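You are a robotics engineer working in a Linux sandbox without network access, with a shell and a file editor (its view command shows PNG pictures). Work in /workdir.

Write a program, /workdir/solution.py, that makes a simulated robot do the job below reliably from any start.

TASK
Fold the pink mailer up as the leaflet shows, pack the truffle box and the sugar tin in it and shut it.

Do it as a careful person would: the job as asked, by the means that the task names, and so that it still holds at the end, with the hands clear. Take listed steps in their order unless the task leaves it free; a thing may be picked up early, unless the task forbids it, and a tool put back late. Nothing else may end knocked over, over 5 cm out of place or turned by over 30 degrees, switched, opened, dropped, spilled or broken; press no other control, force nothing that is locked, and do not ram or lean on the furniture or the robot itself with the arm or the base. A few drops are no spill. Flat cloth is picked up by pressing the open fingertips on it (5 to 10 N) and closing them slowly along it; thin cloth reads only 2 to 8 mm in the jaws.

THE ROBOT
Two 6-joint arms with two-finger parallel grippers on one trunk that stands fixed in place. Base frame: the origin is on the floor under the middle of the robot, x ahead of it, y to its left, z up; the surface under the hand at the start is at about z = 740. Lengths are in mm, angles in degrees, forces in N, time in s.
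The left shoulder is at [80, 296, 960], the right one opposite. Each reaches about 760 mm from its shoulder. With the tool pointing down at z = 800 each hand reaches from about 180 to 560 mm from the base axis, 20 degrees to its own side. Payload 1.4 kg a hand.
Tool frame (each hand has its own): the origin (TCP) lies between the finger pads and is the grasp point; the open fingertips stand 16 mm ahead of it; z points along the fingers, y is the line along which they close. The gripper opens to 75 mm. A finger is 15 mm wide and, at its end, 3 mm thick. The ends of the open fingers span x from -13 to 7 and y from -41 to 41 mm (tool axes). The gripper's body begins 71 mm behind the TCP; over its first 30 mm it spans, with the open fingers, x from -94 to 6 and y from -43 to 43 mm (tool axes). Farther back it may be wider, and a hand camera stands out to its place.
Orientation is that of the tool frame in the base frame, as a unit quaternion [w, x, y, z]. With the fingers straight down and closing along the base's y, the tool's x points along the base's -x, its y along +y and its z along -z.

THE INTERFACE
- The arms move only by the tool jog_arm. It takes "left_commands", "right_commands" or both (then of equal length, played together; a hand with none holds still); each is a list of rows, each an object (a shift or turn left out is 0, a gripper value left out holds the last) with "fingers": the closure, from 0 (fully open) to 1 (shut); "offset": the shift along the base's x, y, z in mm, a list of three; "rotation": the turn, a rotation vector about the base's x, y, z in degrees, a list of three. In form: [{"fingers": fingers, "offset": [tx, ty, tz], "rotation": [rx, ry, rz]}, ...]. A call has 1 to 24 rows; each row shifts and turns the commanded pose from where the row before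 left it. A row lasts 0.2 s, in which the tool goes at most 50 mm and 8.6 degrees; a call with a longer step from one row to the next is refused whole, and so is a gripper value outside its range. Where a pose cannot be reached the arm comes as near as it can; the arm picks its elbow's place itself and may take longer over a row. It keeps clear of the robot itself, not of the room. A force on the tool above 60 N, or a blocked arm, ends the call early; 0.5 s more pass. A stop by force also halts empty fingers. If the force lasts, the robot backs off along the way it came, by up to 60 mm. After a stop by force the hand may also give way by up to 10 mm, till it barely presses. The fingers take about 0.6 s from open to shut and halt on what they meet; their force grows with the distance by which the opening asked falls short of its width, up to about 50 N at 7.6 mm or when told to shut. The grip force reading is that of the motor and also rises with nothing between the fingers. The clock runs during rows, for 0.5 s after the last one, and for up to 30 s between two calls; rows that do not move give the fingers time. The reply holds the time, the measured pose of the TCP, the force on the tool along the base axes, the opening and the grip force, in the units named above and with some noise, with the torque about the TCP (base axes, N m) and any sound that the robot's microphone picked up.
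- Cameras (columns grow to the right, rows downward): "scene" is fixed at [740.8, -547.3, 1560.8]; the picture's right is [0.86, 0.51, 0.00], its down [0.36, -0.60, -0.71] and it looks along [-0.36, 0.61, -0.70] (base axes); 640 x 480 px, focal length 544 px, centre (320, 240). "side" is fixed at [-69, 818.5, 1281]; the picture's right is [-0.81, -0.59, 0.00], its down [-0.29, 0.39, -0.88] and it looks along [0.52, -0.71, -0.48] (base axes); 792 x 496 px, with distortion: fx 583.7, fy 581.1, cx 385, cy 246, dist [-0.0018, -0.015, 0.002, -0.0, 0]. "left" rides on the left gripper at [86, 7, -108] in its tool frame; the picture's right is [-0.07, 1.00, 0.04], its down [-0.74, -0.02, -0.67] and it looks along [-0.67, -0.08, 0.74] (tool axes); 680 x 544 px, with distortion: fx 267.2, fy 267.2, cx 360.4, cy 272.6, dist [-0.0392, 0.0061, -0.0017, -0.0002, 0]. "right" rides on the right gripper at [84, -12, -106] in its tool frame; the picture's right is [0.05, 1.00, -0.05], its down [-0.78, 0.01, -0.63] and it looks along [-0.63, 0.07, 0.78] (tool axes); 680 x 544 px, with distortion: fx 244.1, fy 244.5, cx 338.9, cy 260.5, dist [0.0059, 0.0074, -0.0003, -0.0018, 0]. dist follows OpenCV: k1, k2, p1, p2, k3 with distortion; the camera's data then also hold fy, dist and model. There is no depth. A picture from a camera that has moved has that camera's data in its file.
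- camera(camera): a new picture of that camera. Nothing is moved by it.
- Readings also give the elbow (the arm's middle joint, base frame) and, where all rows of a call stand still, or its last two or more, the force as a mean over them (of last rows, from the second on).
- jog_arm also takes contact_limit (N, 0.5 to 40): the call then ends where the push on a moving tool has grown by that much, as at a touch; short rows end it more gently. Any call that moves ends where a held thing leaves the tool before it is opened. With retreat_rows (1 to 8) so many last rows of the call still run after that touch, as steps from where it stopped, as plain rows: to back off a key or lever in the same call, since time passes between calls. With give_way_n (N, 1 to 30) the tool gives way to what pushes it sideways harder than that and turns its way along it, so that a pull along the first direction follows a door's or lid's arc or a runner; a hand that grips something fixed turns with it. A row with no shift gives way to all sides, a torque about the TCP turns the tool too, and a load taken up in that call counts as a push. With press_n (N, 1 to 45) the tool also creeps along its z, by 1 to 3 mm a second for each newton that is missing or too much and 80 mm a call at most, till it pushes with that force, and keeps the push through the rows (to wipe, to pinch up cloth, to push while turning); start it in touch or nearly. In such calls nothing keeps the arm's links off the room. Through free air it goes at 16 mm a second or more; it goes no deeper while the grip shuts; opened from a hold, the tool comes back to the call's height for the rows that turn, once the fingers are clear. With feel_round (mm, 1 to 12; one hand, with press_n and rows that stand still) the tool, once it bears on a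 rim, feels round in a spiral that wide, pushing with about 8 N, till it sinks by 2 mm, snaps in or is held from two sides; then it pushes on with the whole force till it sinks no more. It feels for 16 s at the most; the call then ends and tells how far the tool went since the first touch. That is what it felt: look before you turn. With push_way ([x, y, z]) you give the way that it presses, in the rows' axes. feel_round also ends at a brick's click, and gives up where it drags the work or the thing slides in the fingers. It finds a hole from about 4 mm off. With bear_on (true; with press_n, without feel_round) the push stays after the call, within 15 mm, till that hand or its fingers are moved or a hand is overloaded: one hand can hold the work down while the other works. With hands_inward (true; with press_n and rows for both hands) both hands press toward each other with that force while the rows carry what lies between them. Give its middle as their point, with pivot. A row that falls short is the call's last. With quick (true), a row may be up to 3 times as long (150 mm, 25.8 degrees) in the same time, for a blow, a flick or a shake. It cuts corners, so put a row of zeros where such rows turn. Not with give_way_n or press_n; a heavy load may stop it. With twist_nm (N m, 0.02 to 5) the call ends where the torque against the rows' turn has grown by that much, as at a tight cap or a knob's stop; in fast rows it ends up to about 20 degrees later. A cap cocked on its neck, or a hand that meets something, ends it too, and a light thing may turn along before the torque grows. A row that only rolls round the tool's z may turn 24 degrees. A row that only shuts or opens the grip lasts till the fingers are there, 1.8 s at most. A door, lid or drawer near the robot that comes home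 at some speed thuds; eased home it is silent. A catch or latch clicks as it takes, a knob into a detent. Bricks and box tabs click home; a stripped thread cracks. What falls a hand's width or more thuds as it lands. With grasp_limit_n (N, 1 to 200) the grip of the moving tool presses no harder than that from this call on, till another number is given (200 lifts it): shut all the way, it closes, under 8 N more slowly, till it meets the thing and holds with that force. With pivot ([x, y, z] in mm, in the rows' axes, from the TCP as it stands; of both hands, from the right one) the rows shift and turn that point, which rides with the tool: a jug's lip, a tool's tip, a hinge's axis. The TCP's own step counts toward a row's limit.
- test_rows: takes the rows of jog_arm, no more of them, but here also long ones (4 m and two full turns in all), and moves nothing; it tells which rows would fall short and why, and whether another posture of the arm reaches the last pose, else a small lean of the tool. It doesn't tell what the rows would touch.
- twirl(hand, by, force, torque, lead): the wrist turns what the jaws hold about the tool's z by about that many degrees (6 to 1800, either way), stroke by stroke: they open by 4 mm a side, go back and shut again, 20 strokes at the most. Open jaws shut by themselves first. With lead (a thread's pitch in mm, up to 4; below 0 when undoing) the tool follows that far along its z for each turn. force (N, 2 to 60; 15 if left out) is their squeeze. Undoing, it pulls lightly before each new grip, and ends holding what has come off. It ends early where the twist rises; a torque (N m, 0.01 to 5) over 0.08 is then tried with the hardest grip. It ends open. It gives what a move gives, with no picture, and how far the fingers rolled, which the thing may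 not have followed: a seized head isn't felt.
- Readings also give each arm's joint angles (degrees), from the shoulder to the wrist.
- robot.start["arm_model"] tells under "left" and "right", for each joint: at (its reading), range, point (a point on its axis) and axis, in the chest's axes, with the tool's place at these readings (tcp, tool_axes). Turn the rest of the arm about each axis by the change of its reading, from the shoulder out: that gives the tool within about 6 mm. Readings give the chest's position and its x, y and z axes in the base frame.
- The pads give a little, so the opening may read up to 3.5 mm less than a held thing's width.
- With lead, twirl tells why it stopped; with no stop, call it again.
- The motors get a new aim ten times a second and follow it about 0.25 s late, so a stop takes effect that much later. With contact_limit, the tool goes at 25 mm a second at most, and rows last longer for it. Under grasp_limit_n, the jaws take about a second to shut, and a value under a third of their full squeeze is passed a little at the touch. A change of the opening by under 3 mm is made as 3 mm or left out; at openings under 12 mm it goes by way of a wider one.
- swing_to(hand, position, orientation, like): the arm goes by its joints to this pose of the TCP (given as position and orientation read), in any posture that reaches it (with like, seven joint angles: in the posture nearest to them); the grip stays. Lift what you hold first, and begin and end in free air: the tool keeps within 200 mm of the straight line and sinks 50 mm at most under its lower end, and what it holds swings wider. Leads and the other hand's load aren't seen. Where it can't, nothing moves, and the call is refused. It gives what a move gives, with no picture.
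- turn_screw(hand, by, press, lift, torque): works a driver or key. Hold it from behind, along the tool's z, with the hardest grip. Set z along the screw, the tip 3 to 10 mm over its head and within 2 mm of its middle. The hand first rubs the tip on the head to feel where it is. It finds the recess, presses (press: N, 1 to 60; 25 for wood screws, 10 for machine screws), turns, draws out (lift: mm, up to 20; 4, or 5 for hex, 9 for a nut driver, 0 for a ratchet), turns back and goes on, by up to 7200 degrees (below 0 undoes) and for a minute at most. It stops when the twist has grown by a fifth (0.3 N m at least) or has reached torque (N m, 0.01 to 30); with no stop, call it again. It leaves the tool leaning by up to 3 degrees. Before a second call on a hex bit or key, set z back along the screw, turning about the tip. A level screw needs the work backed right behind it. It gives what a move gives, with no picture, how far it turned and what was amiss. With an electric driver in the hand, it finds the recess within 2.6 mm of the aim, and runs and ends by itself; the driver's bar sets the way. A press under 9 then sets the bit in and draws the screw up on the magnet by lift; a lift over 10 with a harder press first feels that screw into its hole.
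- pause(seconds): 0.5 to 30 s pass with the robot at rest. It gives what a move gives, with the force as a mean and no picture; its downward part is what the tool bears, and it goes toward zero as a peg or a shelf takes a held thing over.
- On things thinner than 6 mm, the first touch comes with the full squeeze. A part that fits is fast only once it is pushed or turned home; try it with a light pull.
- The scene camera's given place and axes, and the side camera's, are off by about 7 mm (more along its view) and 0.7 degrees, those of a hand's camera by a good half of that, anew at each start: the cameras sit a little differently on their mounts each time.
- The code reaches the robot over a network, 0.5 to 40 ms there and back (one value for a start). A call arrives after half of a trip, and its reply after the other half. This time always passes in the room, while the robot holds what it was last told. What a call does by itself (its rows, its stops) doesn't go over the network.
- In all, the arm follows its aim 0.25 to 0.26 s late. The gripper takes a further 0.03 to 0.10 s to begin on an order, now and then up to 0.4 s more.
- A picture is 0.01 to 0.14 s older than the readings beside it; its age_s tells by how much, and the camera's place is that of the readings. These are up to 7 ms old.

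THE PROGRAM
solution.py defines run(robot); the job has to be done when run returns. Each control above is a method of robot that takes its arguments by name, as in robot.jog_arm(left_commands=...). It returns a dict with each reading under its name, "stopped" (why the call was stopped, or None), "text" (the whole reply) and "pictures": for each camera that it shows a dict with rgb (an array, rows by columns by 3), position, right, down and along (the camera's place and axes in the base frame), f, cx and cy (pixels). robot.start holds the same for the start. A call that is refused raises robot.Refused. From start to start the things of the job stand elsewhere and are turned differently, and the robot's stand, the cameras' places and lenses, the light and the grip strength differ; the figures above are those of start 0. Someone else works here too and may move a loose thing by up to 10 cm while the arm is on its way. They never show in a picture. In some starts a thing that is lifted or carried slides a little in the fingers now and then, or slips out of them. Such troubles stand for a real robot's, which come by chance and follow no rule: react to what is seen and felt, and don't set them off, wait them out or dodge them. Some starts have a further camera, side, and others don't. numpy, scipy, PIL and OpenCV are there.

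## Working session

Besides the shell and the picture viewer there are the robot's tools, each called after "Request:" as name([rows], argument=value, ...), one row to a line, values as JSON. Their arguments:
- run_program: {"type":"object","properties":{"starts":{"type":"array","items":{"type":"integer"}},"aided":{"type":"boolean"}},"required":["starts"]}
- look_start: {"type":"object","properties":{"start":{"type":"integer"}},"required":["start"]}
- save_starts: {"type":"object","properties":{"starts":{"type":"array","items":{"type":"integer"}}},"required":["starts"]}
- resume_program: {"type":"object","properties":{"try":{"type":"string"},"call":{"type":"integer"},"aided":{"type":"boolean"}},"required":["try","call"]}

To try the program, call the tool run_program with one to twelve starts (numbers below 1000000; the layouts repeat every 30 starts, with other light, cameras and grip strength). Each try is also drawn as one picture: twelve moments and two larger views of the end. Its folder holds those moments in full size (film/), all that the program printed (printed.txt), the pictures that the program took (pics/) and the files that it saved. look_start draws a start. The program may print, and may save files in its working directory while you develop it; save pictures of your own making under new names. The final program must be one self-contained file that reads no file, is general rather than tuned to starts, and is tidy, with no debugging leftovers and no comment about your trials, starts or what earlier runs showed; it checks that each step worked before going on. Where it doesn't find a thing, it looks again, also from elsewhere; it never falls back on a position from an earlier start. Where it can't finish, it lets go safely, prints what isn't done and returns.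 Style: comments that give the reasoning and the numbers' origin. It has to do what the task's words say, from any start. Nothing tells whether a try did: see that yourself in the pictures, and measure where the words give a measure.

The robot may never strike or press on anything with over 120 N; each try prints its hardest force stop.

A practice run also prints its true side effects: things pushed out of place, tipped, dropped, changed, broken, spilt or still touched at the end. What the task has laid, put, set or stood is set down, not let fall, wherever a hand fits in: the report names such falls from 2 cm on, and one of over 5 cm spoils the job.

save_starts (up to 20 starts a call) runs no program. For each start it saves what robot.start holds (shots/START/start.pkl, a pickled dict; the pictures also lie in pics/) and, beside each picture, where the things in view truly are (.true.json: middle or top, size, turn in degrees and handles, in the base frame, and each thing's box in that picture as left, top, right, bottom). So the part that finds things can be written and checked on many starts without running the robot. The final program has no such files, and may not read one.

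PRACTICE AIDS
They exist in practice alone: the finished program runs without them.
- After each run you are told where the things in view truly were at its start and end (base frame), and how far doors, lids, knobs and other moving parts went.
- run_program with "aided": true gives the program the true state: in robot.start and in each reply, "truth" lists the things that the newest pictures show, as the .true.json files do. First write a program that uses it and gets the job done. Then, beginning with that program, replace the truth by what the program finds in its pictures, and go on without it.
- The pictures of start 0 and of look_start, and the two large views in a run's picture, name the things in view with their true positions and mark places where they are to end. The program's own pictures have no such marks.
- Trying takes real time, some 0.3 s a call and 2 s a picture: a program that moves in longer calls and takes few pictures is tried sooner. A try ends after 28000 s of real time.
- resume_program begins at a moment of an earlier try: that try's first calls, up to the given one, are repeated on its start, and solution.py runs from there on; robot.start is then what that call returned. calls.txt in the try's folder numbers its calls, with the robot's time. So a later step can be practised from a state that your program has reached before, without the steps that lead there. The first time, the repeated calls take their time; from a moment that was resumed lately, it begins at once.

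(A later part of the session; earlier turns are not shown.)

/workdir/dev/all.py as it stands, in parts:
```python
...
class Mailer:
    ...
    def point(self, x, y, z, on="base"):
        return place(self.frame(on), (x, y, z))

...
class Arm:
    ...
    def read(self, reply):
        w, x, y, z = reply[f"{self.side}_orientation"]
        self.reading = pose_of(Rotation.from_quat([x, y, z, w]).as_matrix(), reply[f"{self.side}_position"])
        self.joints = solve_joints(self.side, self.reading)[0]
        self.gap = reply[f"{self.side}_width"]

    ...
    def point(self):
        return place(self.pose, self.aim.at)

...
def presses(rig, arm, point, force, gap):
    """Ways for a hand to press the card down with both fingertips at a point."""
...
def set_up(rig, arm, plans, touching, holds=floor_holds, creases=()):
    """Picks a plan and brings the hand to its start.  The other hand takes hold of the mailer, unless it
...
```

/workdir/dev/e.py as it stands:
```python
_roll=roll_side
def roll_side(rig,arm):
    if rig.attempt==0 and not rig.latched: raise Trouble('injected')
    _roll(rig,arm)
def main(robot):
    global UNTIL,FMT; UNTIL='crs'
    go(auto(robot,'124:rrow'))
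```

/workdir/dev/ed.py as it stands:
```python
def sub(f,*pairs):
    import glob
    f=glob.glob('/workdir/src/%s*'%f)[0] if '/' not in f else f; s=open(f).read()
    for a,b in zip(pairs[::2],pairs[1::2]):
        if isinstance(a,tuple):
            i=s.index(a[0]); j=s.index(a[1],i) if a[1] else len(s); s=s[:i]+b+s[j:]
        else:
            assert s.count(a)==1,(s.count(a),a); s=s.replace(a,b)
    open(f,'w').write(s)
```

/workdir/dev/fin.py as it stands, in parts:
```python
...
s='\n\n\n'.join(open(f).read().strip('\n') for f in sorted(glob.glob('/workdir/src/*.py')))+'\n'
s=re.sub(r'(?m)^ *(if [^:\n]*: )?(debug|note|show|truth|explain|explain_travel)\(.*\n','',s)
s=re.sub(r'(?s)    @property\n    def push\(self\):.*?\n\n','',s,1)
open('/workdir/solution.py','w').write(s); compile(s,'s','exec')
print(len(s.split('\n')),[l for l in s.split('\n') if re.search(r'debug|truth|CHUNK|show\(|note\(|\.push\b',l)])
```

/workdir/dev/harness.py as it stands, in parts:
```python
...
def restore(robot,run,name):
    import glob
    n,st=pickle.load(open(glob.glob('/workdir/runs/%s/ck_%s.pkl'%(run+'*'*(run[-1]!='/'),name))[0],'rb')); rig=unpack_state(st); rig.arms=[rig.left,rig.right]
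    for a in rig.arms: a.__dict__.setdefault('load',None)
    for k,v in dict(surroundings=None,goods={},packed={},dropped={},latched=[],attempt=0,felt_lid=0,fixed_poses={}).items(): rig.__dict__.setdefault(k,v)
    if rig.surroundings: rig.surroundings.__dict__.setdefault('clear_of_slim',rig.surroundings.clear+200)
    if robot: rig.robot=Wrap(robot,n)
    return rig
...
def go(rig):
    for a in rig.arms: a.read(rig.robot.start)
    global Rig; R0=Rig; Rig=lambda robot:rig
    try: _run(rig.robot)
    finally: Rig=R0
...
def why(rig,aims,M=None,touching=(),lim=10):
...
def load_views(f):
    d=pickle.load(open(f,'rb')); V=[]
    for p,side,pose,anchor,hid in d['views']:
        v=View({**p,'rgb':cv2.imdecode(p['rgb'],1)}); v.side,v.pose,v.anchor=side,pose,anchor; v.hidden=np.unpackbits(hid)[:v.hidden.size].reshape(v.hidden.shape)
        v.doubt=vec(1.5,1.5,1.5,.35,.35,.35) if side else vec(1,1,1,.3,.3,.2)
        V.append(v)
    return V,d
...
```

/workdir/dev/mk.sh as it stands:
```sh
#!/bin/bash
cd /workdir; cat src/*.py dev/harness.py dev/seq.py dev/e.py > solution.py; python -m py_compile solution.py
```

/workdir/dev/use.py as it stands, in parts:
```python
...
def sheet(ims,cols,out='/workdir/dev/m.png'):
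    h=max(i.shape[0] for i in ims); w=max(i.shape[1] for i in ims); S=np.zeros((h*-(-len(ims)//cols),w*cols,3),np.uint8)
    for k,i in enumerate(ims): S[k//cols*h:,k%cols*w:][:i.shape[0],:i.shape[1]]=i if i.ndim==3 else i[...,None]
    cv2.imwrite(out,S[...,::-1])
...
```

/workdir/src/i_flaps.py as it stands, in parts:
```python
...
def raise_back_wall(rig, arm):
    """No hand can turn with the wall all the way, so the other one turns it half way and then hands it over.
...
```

```bash
cd /workdir/dev; cat > t.py <<'EOF'
exec(open('use.py').read())
V,d=load_views('/workdir/runs/132_start42/look397.pkl')
print({k:t.get('now') for k,t in d['truth'].items() if 'wall' in k})
ims=[v.pic['rgb'] for v in V]
sheet(ims,2)
rig=restore(None,'124_start42/','rrow'); M=rig.mailer
p=M.point(-45,12,1.5)
for pr in presses(rig,rig.left,p,16,70):
    print(M.axes.T@pr.axes[:,2],M.axes.T@pr.axes[:,0],why(rig,{rig.left:pr},None,(),30))
EOF
python t.py; for f in ../runs/12[124]*/; do echo -n "${f:8:13} "; sed -n '/close the right side 0/,/close the left/p' $f/log.txt | grep -E "hold|TRUE" | sed -n '2,3p' | sed -E 's/.*hold l (\[[^]]*\]) err (\[[^]]*\]).*/\1 \2/; s/.*TRUE (\[[^]]*\] -?[0-9]+ [0-9]*).*(low=[0-9]+).*/\1 \2/' | tr '\n' ' '; grep "'side': 'right', 'slant'" $f/notes.txt | head -1; done
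```

```text
{'pink mailer left outer wall': 49.8, 'pink mailer front wall': 91.5, 'pink mailer left wall top': 1.9, 'pink mailer right inner wall': 28.2, 'pink mailer right wall top': 2.7, 'pink mailer back wall': 0.0, 'pink mailer right outer wall': 49.8, 'pink mailer left inner wall': 23.8}
[ 0.2  0.2 -1. ] [-0.6 -0.8 -0.3] 17 l liw h(90,-116); 18 l fw h(90,-116); 20 l lfe h(90,-116)
[ 0.1  0.3 -1. ] [-0.2 -0.9 -0.3] 14 l lfe f(-2,-38); 16 l lbe f(-41,-32); 21 l low f(5,14)
[-0.2  0.2 -1. ] [ 0.6 -0.8 -0.3] 1 l lfe f(-24,-14); 18 l fw h(90,-116); 25 l liw f(-82,-58)
[ 0.3  0.4 -0.9] [-0.5 -0.7 -0.5] 14 l fw h(-6,-68); 15 l low h(90,-116); 16 l liw h(90,-116)
121_start35/ [-43.5 24.7 5.7] [0.5 0.3 4.2] [418, -9, 736] -89  low=49 {'side': 'right', 'slant': 3} [-45.  24.] [-1.6  2.  -9.7]
121_start36/ [-42.9 13.9 3.4] [2.6 0.4 1.9] [364, 0, 743] -91  low=48 {'side': 'right', 'slant': 0} [-45.  12.] [-1.5  2.1 -9.7]
121_start37/ [-42.7 27.6 4.3] [2.2 2.7 2.8] [421, -5, 741] -92  low=50 {'side': 'right', 'slant': 3} [-45.  24.] [-1.7  1.9 -9.7]
121_start39/ [-41.5 28. 2.4] [2.9 2.7 0.9] [422, -2, 737] -92  low=47 {'side': 'right', 'slant': 3} [-45.  24.] [-1.8  1.9 -9.7]
121_start58/ [-41.8 2.5 3.3] [5.1 3.3 1.8] [390, 1, 746] -91  low=50 {'side': 'right', 'slant': 0} [-45.   0.] [ 2.8  3.8 -8.8]
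122_start38/ 122_start43/ [-47.5 -0.1 3.9] [-2.8 0.9 2.4] [420, 0, 737] -92  low=50 {'side': 'right', 'slant': 3} [-45.   0.] [ 2.6  3.9 -8.8]
122_start47/ [-41.9 2.6 3.6] [4.2 2.4 2.1] [419, -4, 748] -91  low=49 {'side': 'right', 'slant': 3} [-45.   0.] [ 2.6  3.9 -8.8]
122_start49/ [-44.7 25.7 5. ] [1.1 3.8 3.5] [436, -1, 741] -90  low=49 {'side': 'right', 'slant': 6} [-45.  24.] [-1.7  1.9 -9.7]
122_start51/ [-40.2 15.9 2.3] [5.3 4.3 0.8] [367, 4, 746] -91  low=47 {'side': 'right', 'slant': 0} [-45.  12.] [-1.6  2.1 -9.7]
122_start52/ [-42.4 15.6 3.3] [3.4 2.9 1.8] [373, 1, 742] -90  low=47 {'side': 'right', 'slant': 0} [-45.  12.] [-1.5  2.1 -9.7]
122_start55/ [-42.2 13.9 3.5] [3.3 1.3 2. ] [392, 3, 747] -90  low=47 {'side': 'right', 'slant': 6} [-45.  12.] [-1.6  2.  -9.7]
122_start57/ [-42. 14.2 1.4] [3.8 1.5 -0.1] [398, 1, 740] -90  low=50 {'side': 'right', 'slant': 0} [-45.  12.] [ 0.5  2.5 -9.7]
122_start75/ [-18. 12.9 3.2] [1.9 -0.1 1.7] [447, -5, 743] -90  low=50 {'side': 'right', 'slant': 10} [-20.  12.] [ 3.8  5.2 -7.7]
122_start76/ [-44. 25.9 3.9] [0.6 1.6 2.4] [396, -2, 742] -92  low=50 {'side': 'right', 'slant': 0} [-45.  24.] [-1.7  2.  -9.7]
124_start105/ [-16.2 13.4 3. ] [3.3 0.2 1.5] [453, -2, 743] -90  low=49 {'side': 'right', 'slant': 14} [-20.  12.] [ 3.7  5.3 -7.7]
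124_start30/ [-43.5 26.3 3.3] [2.2 4.5 1.8] [400, 1, 742] -92  low=49 {'side': 'right', 'slant': 0} [-45.  24.] [-1.7  1.9 -9.7]
124_start32/ [-42.8 26.3 3.9] [1.7 2. 2.4] [417, -2, 744] -90  low=49 {'side': 'right', 'slant': 3} [-45.  24.] [-1.7  2.  -9.7]
124_start40/ [-42.4 -0.6 1.4] [2.1 -0.3 -0.1] [423, 7, 739] -91  low=49 {'side': 'right', 'slant': 6} [-45.   0.] [ 2.6  3.9 -8.8]
124_start41/ [-43.9 24.9 5.6] [1. 3. 4.1] [417, -10, 746] -92  low=50 {'side': 'right', 'slant': 6} [-45.  24.] [-1.7  1.9 -9.7]
124_start42/ [-39.1 19.4 7.7] [9.3 8.2 6.2] [404, -5, 738] -93 1 low=39 {'side': 'right', 'slant': 3} [-45.  12.] [-1.6  2.1 -9.7]
124_start44/ [-43.9 26.5 5.5] [2.5 2.3 4. ] [425, -1, 746] -90  low=50 {'side': 'right', 'slant': 6} [-45.  24.] [-1.7  1.9 -9.7]
124_start61/ [-18.3 26.6 5.2] [0.7 1.7 3.7] [385, 1, 742] -90  low=50 {'side': 'right', 'slant': 10} [-20.  24.] [ 4.   5.  -7.7]
124_start63/ [-45.6 25.6 6.3] [-0.7 2.7 4.8] [421, -1, 743] -89  low=49 {'side': 'right', 'slant': 3} [-45.  24.] [-1.7  2.  -9.7]
124_start64/ [-43.4 14.9 2.7] [0.3 2.9 1.2] [352, 1, 734] -92  low=49 {'side': 'right', 'slant': 0} [-45.  12.] [-1.5  2.1 -9.7]
124_start68/ [-41.1 1.2 3.3] [3.8 1.5 1.8] [422, -1, 751] -91  low=50 {'side': 'right', 'slant': 6} [-45.   0.] [ 2.7  3.9 -8.8]
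124_start81/ [-42.7 14.8 1.8] [2.1 3.3 0.3] [359, 1, 746] -91  low=50 {'side': 'right', 'slant': 3} [-45.  12.] [-1.5  2.1 -9.7]grep: ../runs/122_start38//notes.txt: No such file or directory
```

View /workdir/dev/m.png

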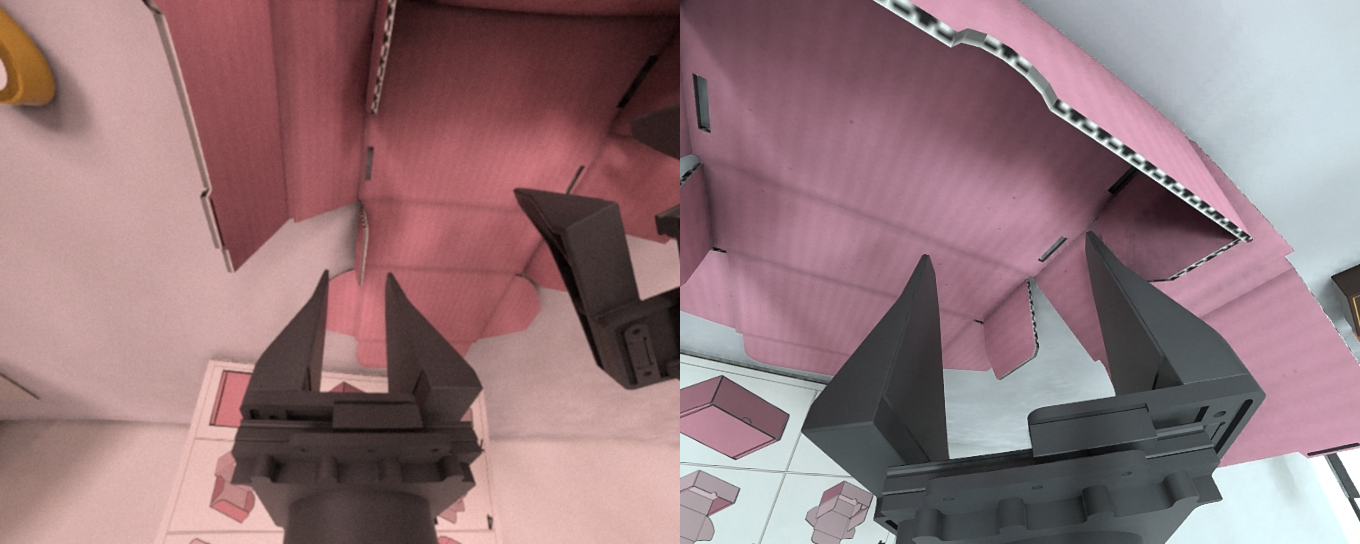

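```bash
cd /workdir/dev; cat > p.py <<'EOF'
from ed import sub
sub('i_', '''set_up(rig, helper, plans, [f"{helper.side} back ear"])''',
'''set_up(rig, helper, plans, [f"{helper.side} back ear"], partial(floor_holds, columns=(0, 20, 33, 39, 45)))''')
sub('k_', '''    own crease.  From there the outer fingertip pushes it nearly flat."""''',
'''    own crease.  From there the outer fingertip pushes it nearly flat.  It then rests at about 98 degrees,
    far enough in to stop the tuck flap from being folded too far."""''',
'''    """Only the tuck flap's friction keeps the lid shut, so the lid is held down until its crease has slackened."""''',
'''    """Only the spring of the tuck flap against the front wall keeps the lid shut.  So the lid is held down
    until its own crease has slackened as far as it will, which takes some 15 s."""''')
EOF
python p.py; cat > t.py <<'EOF'
exec(open('use.py').read())
VERBOSE=True
class Stop(Exception): pass
def note(*a): print(a[0].get('slant'),*a[1:]); raise Stop
for r in ('124_start42','124_start81','122_start51','124_start30','121_start39'):
    rig=restore(None,r+'/','rrow'); t=time.time()
    try: raise_back_wall(rig,rig.left)
    except Stop: print(r,'%.1f'%(time.time()-t))
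EOF
python t.py; cat fin.py; cat ../src/j1_goods.py
```

```text
 room 4 set_up
 ('9', '4 r rfe h(90,-116)') [-33. 12.] [1.1 4.6 -8.8]
6 [-33.  12.] [ 1.1  4.6 -8.8]
124_start42 5.5
0 [-39.  12.] [-1.5  2.1 -9.7]
124_start81 1.4
 room 4 set_up
 ('above', '4 arms link-1 link-2') [-39. 12.] [-1.5 2.1 -9.7]
0 [-39.  12.] [-1.5  2.1 -9.7]
122_start51 6.9
 room 5 set_up
 ('12', '5 l lbe f(-1,-28)') [-39. 12.] [0.5 2.5 -9.7]
0 [-39.  12.] [ 0.5  2.5 -9.7]
124_start30 7.1
 room 2 set_up
 ('0', '2 l fw f(-4,-48); 3 l lfe f(-2,-38)') [-39. 0.] [2.6 3.9 -8.8]
6 [-39.   0.] [ 2.6  3.9 -8.8]
121_start39 5.0
import glob,re
s='\n\n\n'.join(open(f).read().strip('\n') for f in sorted(glob.glob('/workdir/src/*.py')))+'\n'
s=re.sub(r'(?m)^ *(if [^:\n]*: )?(debug|note|show|truth|explain|explain_travel)\(.*\n','',s)
s=re.sub(r'(?s)    @property\n    def push\(self\):.*?\n\n','',s,1)
open('/workdir/solution.py','w').write(s); compile(s,'s','exec')
print(len(s.split('\n')),[l for l in s.split('\n') if re.search(r'debug|truth|CHUNK|show\(|note\(|\.push\b',l)])
# ------------------------------------------------------------------------------------------------
# Handling the goods.
# ------------------------------------------------------------------------------------------------

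GRIP_FORCE = {BOX: 10, TIN: 14}  # gentle, and still ten times their weight


def nearest_arms(rig, point):
    return sorted(rig.arms, key=lambda arm: norm(arm_root(arm.side) - point))


def seek(rig, name, near):
    """Looks for a good with all cameras, and then from above the table, part by part."""
    rig.park(*rig.arms)
    views = rig.all_views()
    targets = [vec(x, y, rig.table) for y in (330, -330, 0) for x in (380, 600)]
    targets.sort(key=lambda target: norm(target - near))
    while not (good := find_good(views, name, rig.table)):
        if not targets:
            raise Trouble(f"the {name} is not to be seen")
        target = targets.pop(0)
        arm = nearest_arms(rig, target)[0]
        homeward = heading(arm_root(arm.side) - target)
        rig.bring({arm: sighting(target, tool_axes(homeward, 10 * vec(cos(homeward), sin(homeward))), 330)})
        views = [rig.view(arm)]
    rig.goods[name] = good


def grips(rig, good):
    """Ways to take a good across its width, with the fingertips 3 mm off the table.  The hand is best pitched
    by 22 degrees, as it has to be in the tray."""
    for tilt in (0,) if good.name == TIN else (0, 7, -7, 13, -13):
        for arm, pitch in itertools.product(nearest_arms(rig, good.middle), (22, 30, 14, 38)):
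            homeward, lengthwise = heading(arm_root(arm.side) - good.middle), heading(good.pose[:, 0])
            for toward in homeward + vec(0, 25, -25, 50, -50, 80, -80) if good.name == TIN else (lengthwise, lengthwise + 180):
                axes = rot_z(toward) @ rot_x(tilt) @ tool_axes(0, (pitch, 0))
                height = max(12.5 + 30 * sin(abs(tilt)), good.size[2] / 2)
                yield arm, Aim((*good.middle[:2], rig.table + height), axes, min(OPEN, good.size[1] + 24), PAD)


def pull_nearer(rig, good):
    """Draws a good that no hand can take toward the robot, with the fingertips on its top.  A hand reaches
    farthest when it leans well back with its camera to the side."""
    arm = nearest_arms(rig, good.middle)[0]
    homeward = unit((arm_root(arm.side) - good.middle) * (1, 1, 0))
    touches = [Aim(place(good.pose, good.size[2] * EZ), tool_axes(heading(homeward) + turn, lean * homeward), 0, force=-3.5 * EZ)
               for lean in (28, 40, 52, 62) for turn in (0, 50, -50, 90, -90)]
    ways = [90 * rot_z(turn) @ homeward for turn in (0, 25, -25, 50, -50, 80, -80)]

    def room_of(option):
        press, way = option
        for share in (0.5, 1):
            corners = good.corners + share * way
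            yield min(rig.surroundings.distance(corners).min(), rig.mailer.distance(corners).min(),
                      rig.surroundings.inside(corners).min()) - 10 * share
        yield from (rig.room(arm, aim, touching=[good.name]) for aim in (press.slack(30 * EZ), press, press.but(way)))

    press, way = choose(itertools.product(touches, ways), room_of, enough=12)
    rig.bring({arm: press.slack(30 * EZ)})
    rig.move(arm, press.slack(), press, press.but(way), press.slack(way), press.slack(way + 40 * EZ), speed=10)
    rig.goods[good.name] = good.carried(pose_of(np.eye(3), way))


def pick_up(rig, name):
    """Takes a good from the table and gives the arm that has it.  It is sought anew just above it,
    since someone may have moved it."""
    def hover(arm, grip):
        if norm(change_between(arm.aim.pose, grip.but(50 * EZ).pose)) > 30:
            rig.bring({arm: grip.but(50 * EZ)})

    for _ in range(8):
        good = rig.goods[name]
        try:
            arm, grip = choose(grips(rig, good), lambda way: (rig.room(way[0], way[1].but(up * EZ), touching=[name]) for up in (0, 50)))
        except Trouble:
            pull_nearer(rig, good)
            continue
        hover(arm, grip)
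        seen = find_good([rig.view(arm)], name, rig.table)
        debug(name, good.middle, seen and seen.middle, seen and seen.size)
        if not seen:
            seek(rig, name, good.middle)
        seen = rig.goods[name] = seen or rig.goods[name]
        turn = wrap(2 * (heading(seen.pose[:, 0]) - heading(good.pose[:, 0]))) / 2 * (name == BOX)
        if norm(seen.middle - good.middle) > 12 or abs(turn) > 8:
            continue
        grip = grip.but(point=(*seen.middle[:2], grip.point[2]), axes=rot_z(turn) @ grip.axes)
        hover(arm, grip)
        rig.move(arm, grip.but(35 * EZ), grip, speed=12)
        show(rig, arm)
        if arm.point[2] < grip.point[2] + 8:  # or else a finger has landed on something
            rig.move(arm, grip.but(gap=0), rest=6, grasp_limit_n=GRIP_FORCE[name])
            debug("width", arm.gap)
            if abs(arm.gap - seen.size[1]) < 8:
                size = seen.size * (arm.gap + 1) / seen.size[1]
                arm.load, arm.taken_at = Good(name, size, inverse(arm.pose) @ rig.goods.pop(name).pose), grip.but(gap=arm.gap)
                rig.move(arm, arm.taken_at.but(25 * EZ), speed=15)
                check_load(rig, arm)
                return arm
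        rig.move(arm, grip, grip, grip.but(50 * EZ), grasp_limit_n=200)
    raise Trouble(f"the {name} could not be picked up")


def is_held(arm):
    return abs(arm.gap - arm.load.size[1]) < 8


def check_load(rig, arm):
    """Measures how a good sits in the jaws now.  It may have slid along the pads, or out of them."""
    if not is_held(arm):
        raise Trouble(f"the {arm.load.name} has slipped out of the jaws")
    view, centred = rig.view(arm), pose_of(np.eye(3), -arm.load.middle[1] * EY)
    guess = arm.load.carried(arm.pose @ centred)
    fits = [fit_good(view, outline, guess, vec(8, 1, 3, 1, 4, 1, 0.02)) for outline in blobs(view, guess.name)
            if norm(outline.mean(0) - view.pixels(guess.middle)) < 80]
    # The frame printed on the box would fit as well, like a box that is farther away.
    fits = [fit for fit in fits if abs((fit[0].middle - guess.middle) @ arm.pose[:3, 2]) < 9]
    good, miss = min([*fits, (guess, 0.028)], key=lambda fit: fit[1])
    debug("load", arm.load.middle, place(inverse(arm.pose), good.middle), miss)
    arm.load = good.carried(inverse(arm.pose))


def release(rig, arm, among, *aims):
    among[arm.load.name], arm.load = arm.load.carried(arm.pose), None
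    rig.move(arm, *aims, speed=15, grasp_limit_n=200)


def set_down(rig, arm, grip):
    rig.bring({arm: grip.but(25 * EZ)})
    rig.move(arm, grip.but(force=-1.5 * EZ), speed=12)
    free = grip.but(gap=min(OPEN, grip.gap + 20))
    release(rig, arm, rig.goods, free, free, free.but(50 * EZ))


def find_dropped(rig, good):
    """A good has slipped out of the jaws.  If that was over the tray and it shows in there, it is packed."""
    inside = [pixel for view in map(rig.view, rig.arms) for outline in blobs(view, good.name)
              for pixel in view.on_level(outline, rig.table + 20)
              if PANEL["base"].beyond(place(inverse(rig.mailer.pose), pixel)) < -10 and cv2.contourArea(outline) > 200]
    if len(rig.latched) == 2 and inside and PANEL["base"].beyond(place(inverse(rig.mailer.pose), good.middle)) < 30:
        rig.packed[good.name] = good
    else:
        seek(rig, good.name, good.middle)


def set_aside(rig, name, taken):
    """Moves a good to a free place near the robot, away from the points `taken`."""
    arm = pick_up(rig, name)
    grip = arm.taken_at
    good = arm.load.carried(grip.pose)
    taken = np.vstack([taken, *(other.corners for other in rig.goods.values())])
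    spots = sorted((vec(x, -y * arm.sign, good.middle[2]) for x in range(260, 660, 20) for y in range(200, 560, 20)),
                   key=lambda spot: norm(spot[:2] - (430, -330 * arm.sign)))
    moves = (motion(np.r_[spot - good.middle, 0, 0, turn], good.middle) for spot in spots for turn in (0, 30, -30, 60, -60))

    def room_of(move):
        corners = place(move, good.corners)
        yield min(cdist(corners[:, :2], taken[:, :2]).min() - 14, rig.surroundings.distance(corners).min() - 18,
                  rig.surroundings.inside(corners).min() - 25)
        yield from (rig.room(arm, grip.carried(move).but(up * EZ)) for up in (0, 50))

    set_down(rig, arm, grip.carried(choose(moves, room_of, enough=12)))


def box_stroke(mailer, arm, pitch):
    """The hand leans out of the lid's way, sets the box down and pushes it against the back wall."""
    tilt, (_, width, height) = 17, arm.load.size

    def stage(y, z, gap, at=arm.load.middle, pitch=pitch, tilt=tilt, force=(0, 0, 0)):
        axes = mailer.axes @ rot_x(tilt) @ tool_axes(90 - 90 * arm.sign, (pitch * arm.sign, 0))
        return Aim(mailer.point(0, y, z), axes, gap, at, mailer.way(*force)), mailer

    down, face = HALF_CARD + (width * sin(tilt) + height * cos(tilt)) / 2, WALL_Y - HALF_CARD - width
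    pushing = partial(stage, gap=0, at=TIP, pitch=16, tilt=14)
    return [stage(-8, 112, width), stage(6, 75, width), stage(18, down + 8, width), stage(18, down, width, force=(0, 0, -1.5)),
            stage(15, down, width + 16), stage(8, down + 32, width + 16),
            pushing(-18, 45), pushing(-20, 12), pushing(face - 4, 10, force=(0, 2, 0)), pushing(-8, 14), pushing(-20, 100)]


def tin_stroke(mailer, arm, pitch, box_width):
    """The tin goes down along the front wall.  Once it has settled it is slid back to the box, which leaves
    room for the tuck flap."""
    width, _, height = arm.load.size

    def stage(y, z, gap, force=(0, 0, 0)):
        axes = mailer.axes @ tool_axes(-90, (0, -pitch))
        return Aim(mailer.point(16 * arm.sign, y, z), axes, gap, arm.load.middle, mailer.way(*force)), mailer

    down, front = HALF_CARD + height / 2, HALF_CARD - WALL_Y + width / 2 + 1
    back = min(WALL_Y - box_width - width / 2, -18)
    return [stage(-22, 112, width), stage(-22, 56, width), stage(front, 46, width), stage(front, down, width, (0, 0, -1.5)),
            stage(front + 2, down, width + 14), stage(front + 2, down, width), stage(back, down, width, (0, 1.2, 0)),
            stage(back, down, width + 14), stage(-24, 100, width + 14)]


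def pack(rig, name):
    arm = pick_up(rig, name)
    pitch = -math.degrees(math.asin(arm.aim.axes[2, 0]))
    if name == BOX:
        plans = [partial(box_stroke, arm=arm, pitch=pitch + change) for change in (0, -6, 6)]
    else:
        plans = [partial(tin_stroke, arm=arm, pitch=pitch, box_width=rig.packed[BOX].size[1]) for pitch in (22, 25, 19)]
    aims = set_up(rig, arm, plans, [], rim_holds)
    correction = arm.correction
    check_load(rig, arm)
    arm.correction = correction
    aims = [aim.but(at=arm.load.middle) if aim.gap else aim for aim in aims]
    rig.move(arm, *aims[:4], speed=12)
    show(rig, arm); truth(rig, arm.side)
    release(rig, arm, rig.packed, aims[4], aims[4])
    truth(rig, arm.side)
    if name == TIN:
        rig.move(arm, aims[5].but(gap=0), rest=5, grasp_limit_n=GRIP_FORCE[TIN])
        rig.move(arm, aims[6].but(gap=0), speed=5, rest=1)
        show(rig, arm)
        rig.move(arm, aims[7], *aims[7:], speed=15, grasp_limit_n=200)
    else:
        rig.move(arm, *aims[5:-2], speed=10, rest=2)
        show(rig, arm)
        rig.move(arm, *aims[-2:], speed=20)
    finish_stroke(rig, arm, {})
```

```bash
cd /workdir/dev; cat > p.py <<'EOF'
from ed import sub
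sub('m_', '''    except (Trouble, robot.Refused) as trouble:
        undone''','''    except Exception as trouble:  # Whatever went wrong, the hands must still let go.
        undone''')
EOF
python p.py; echo "def main(robot): go(Rig(Wrap(robot)))" > e.py; ./mk.sh; rm -rf ../src_132; cp -r ../src ../src_132; df -h /workdir | tail -1; du -sh ../runs
```

```text
/dev/vda        252G   17G   65G  21% /
15G	../runs
```

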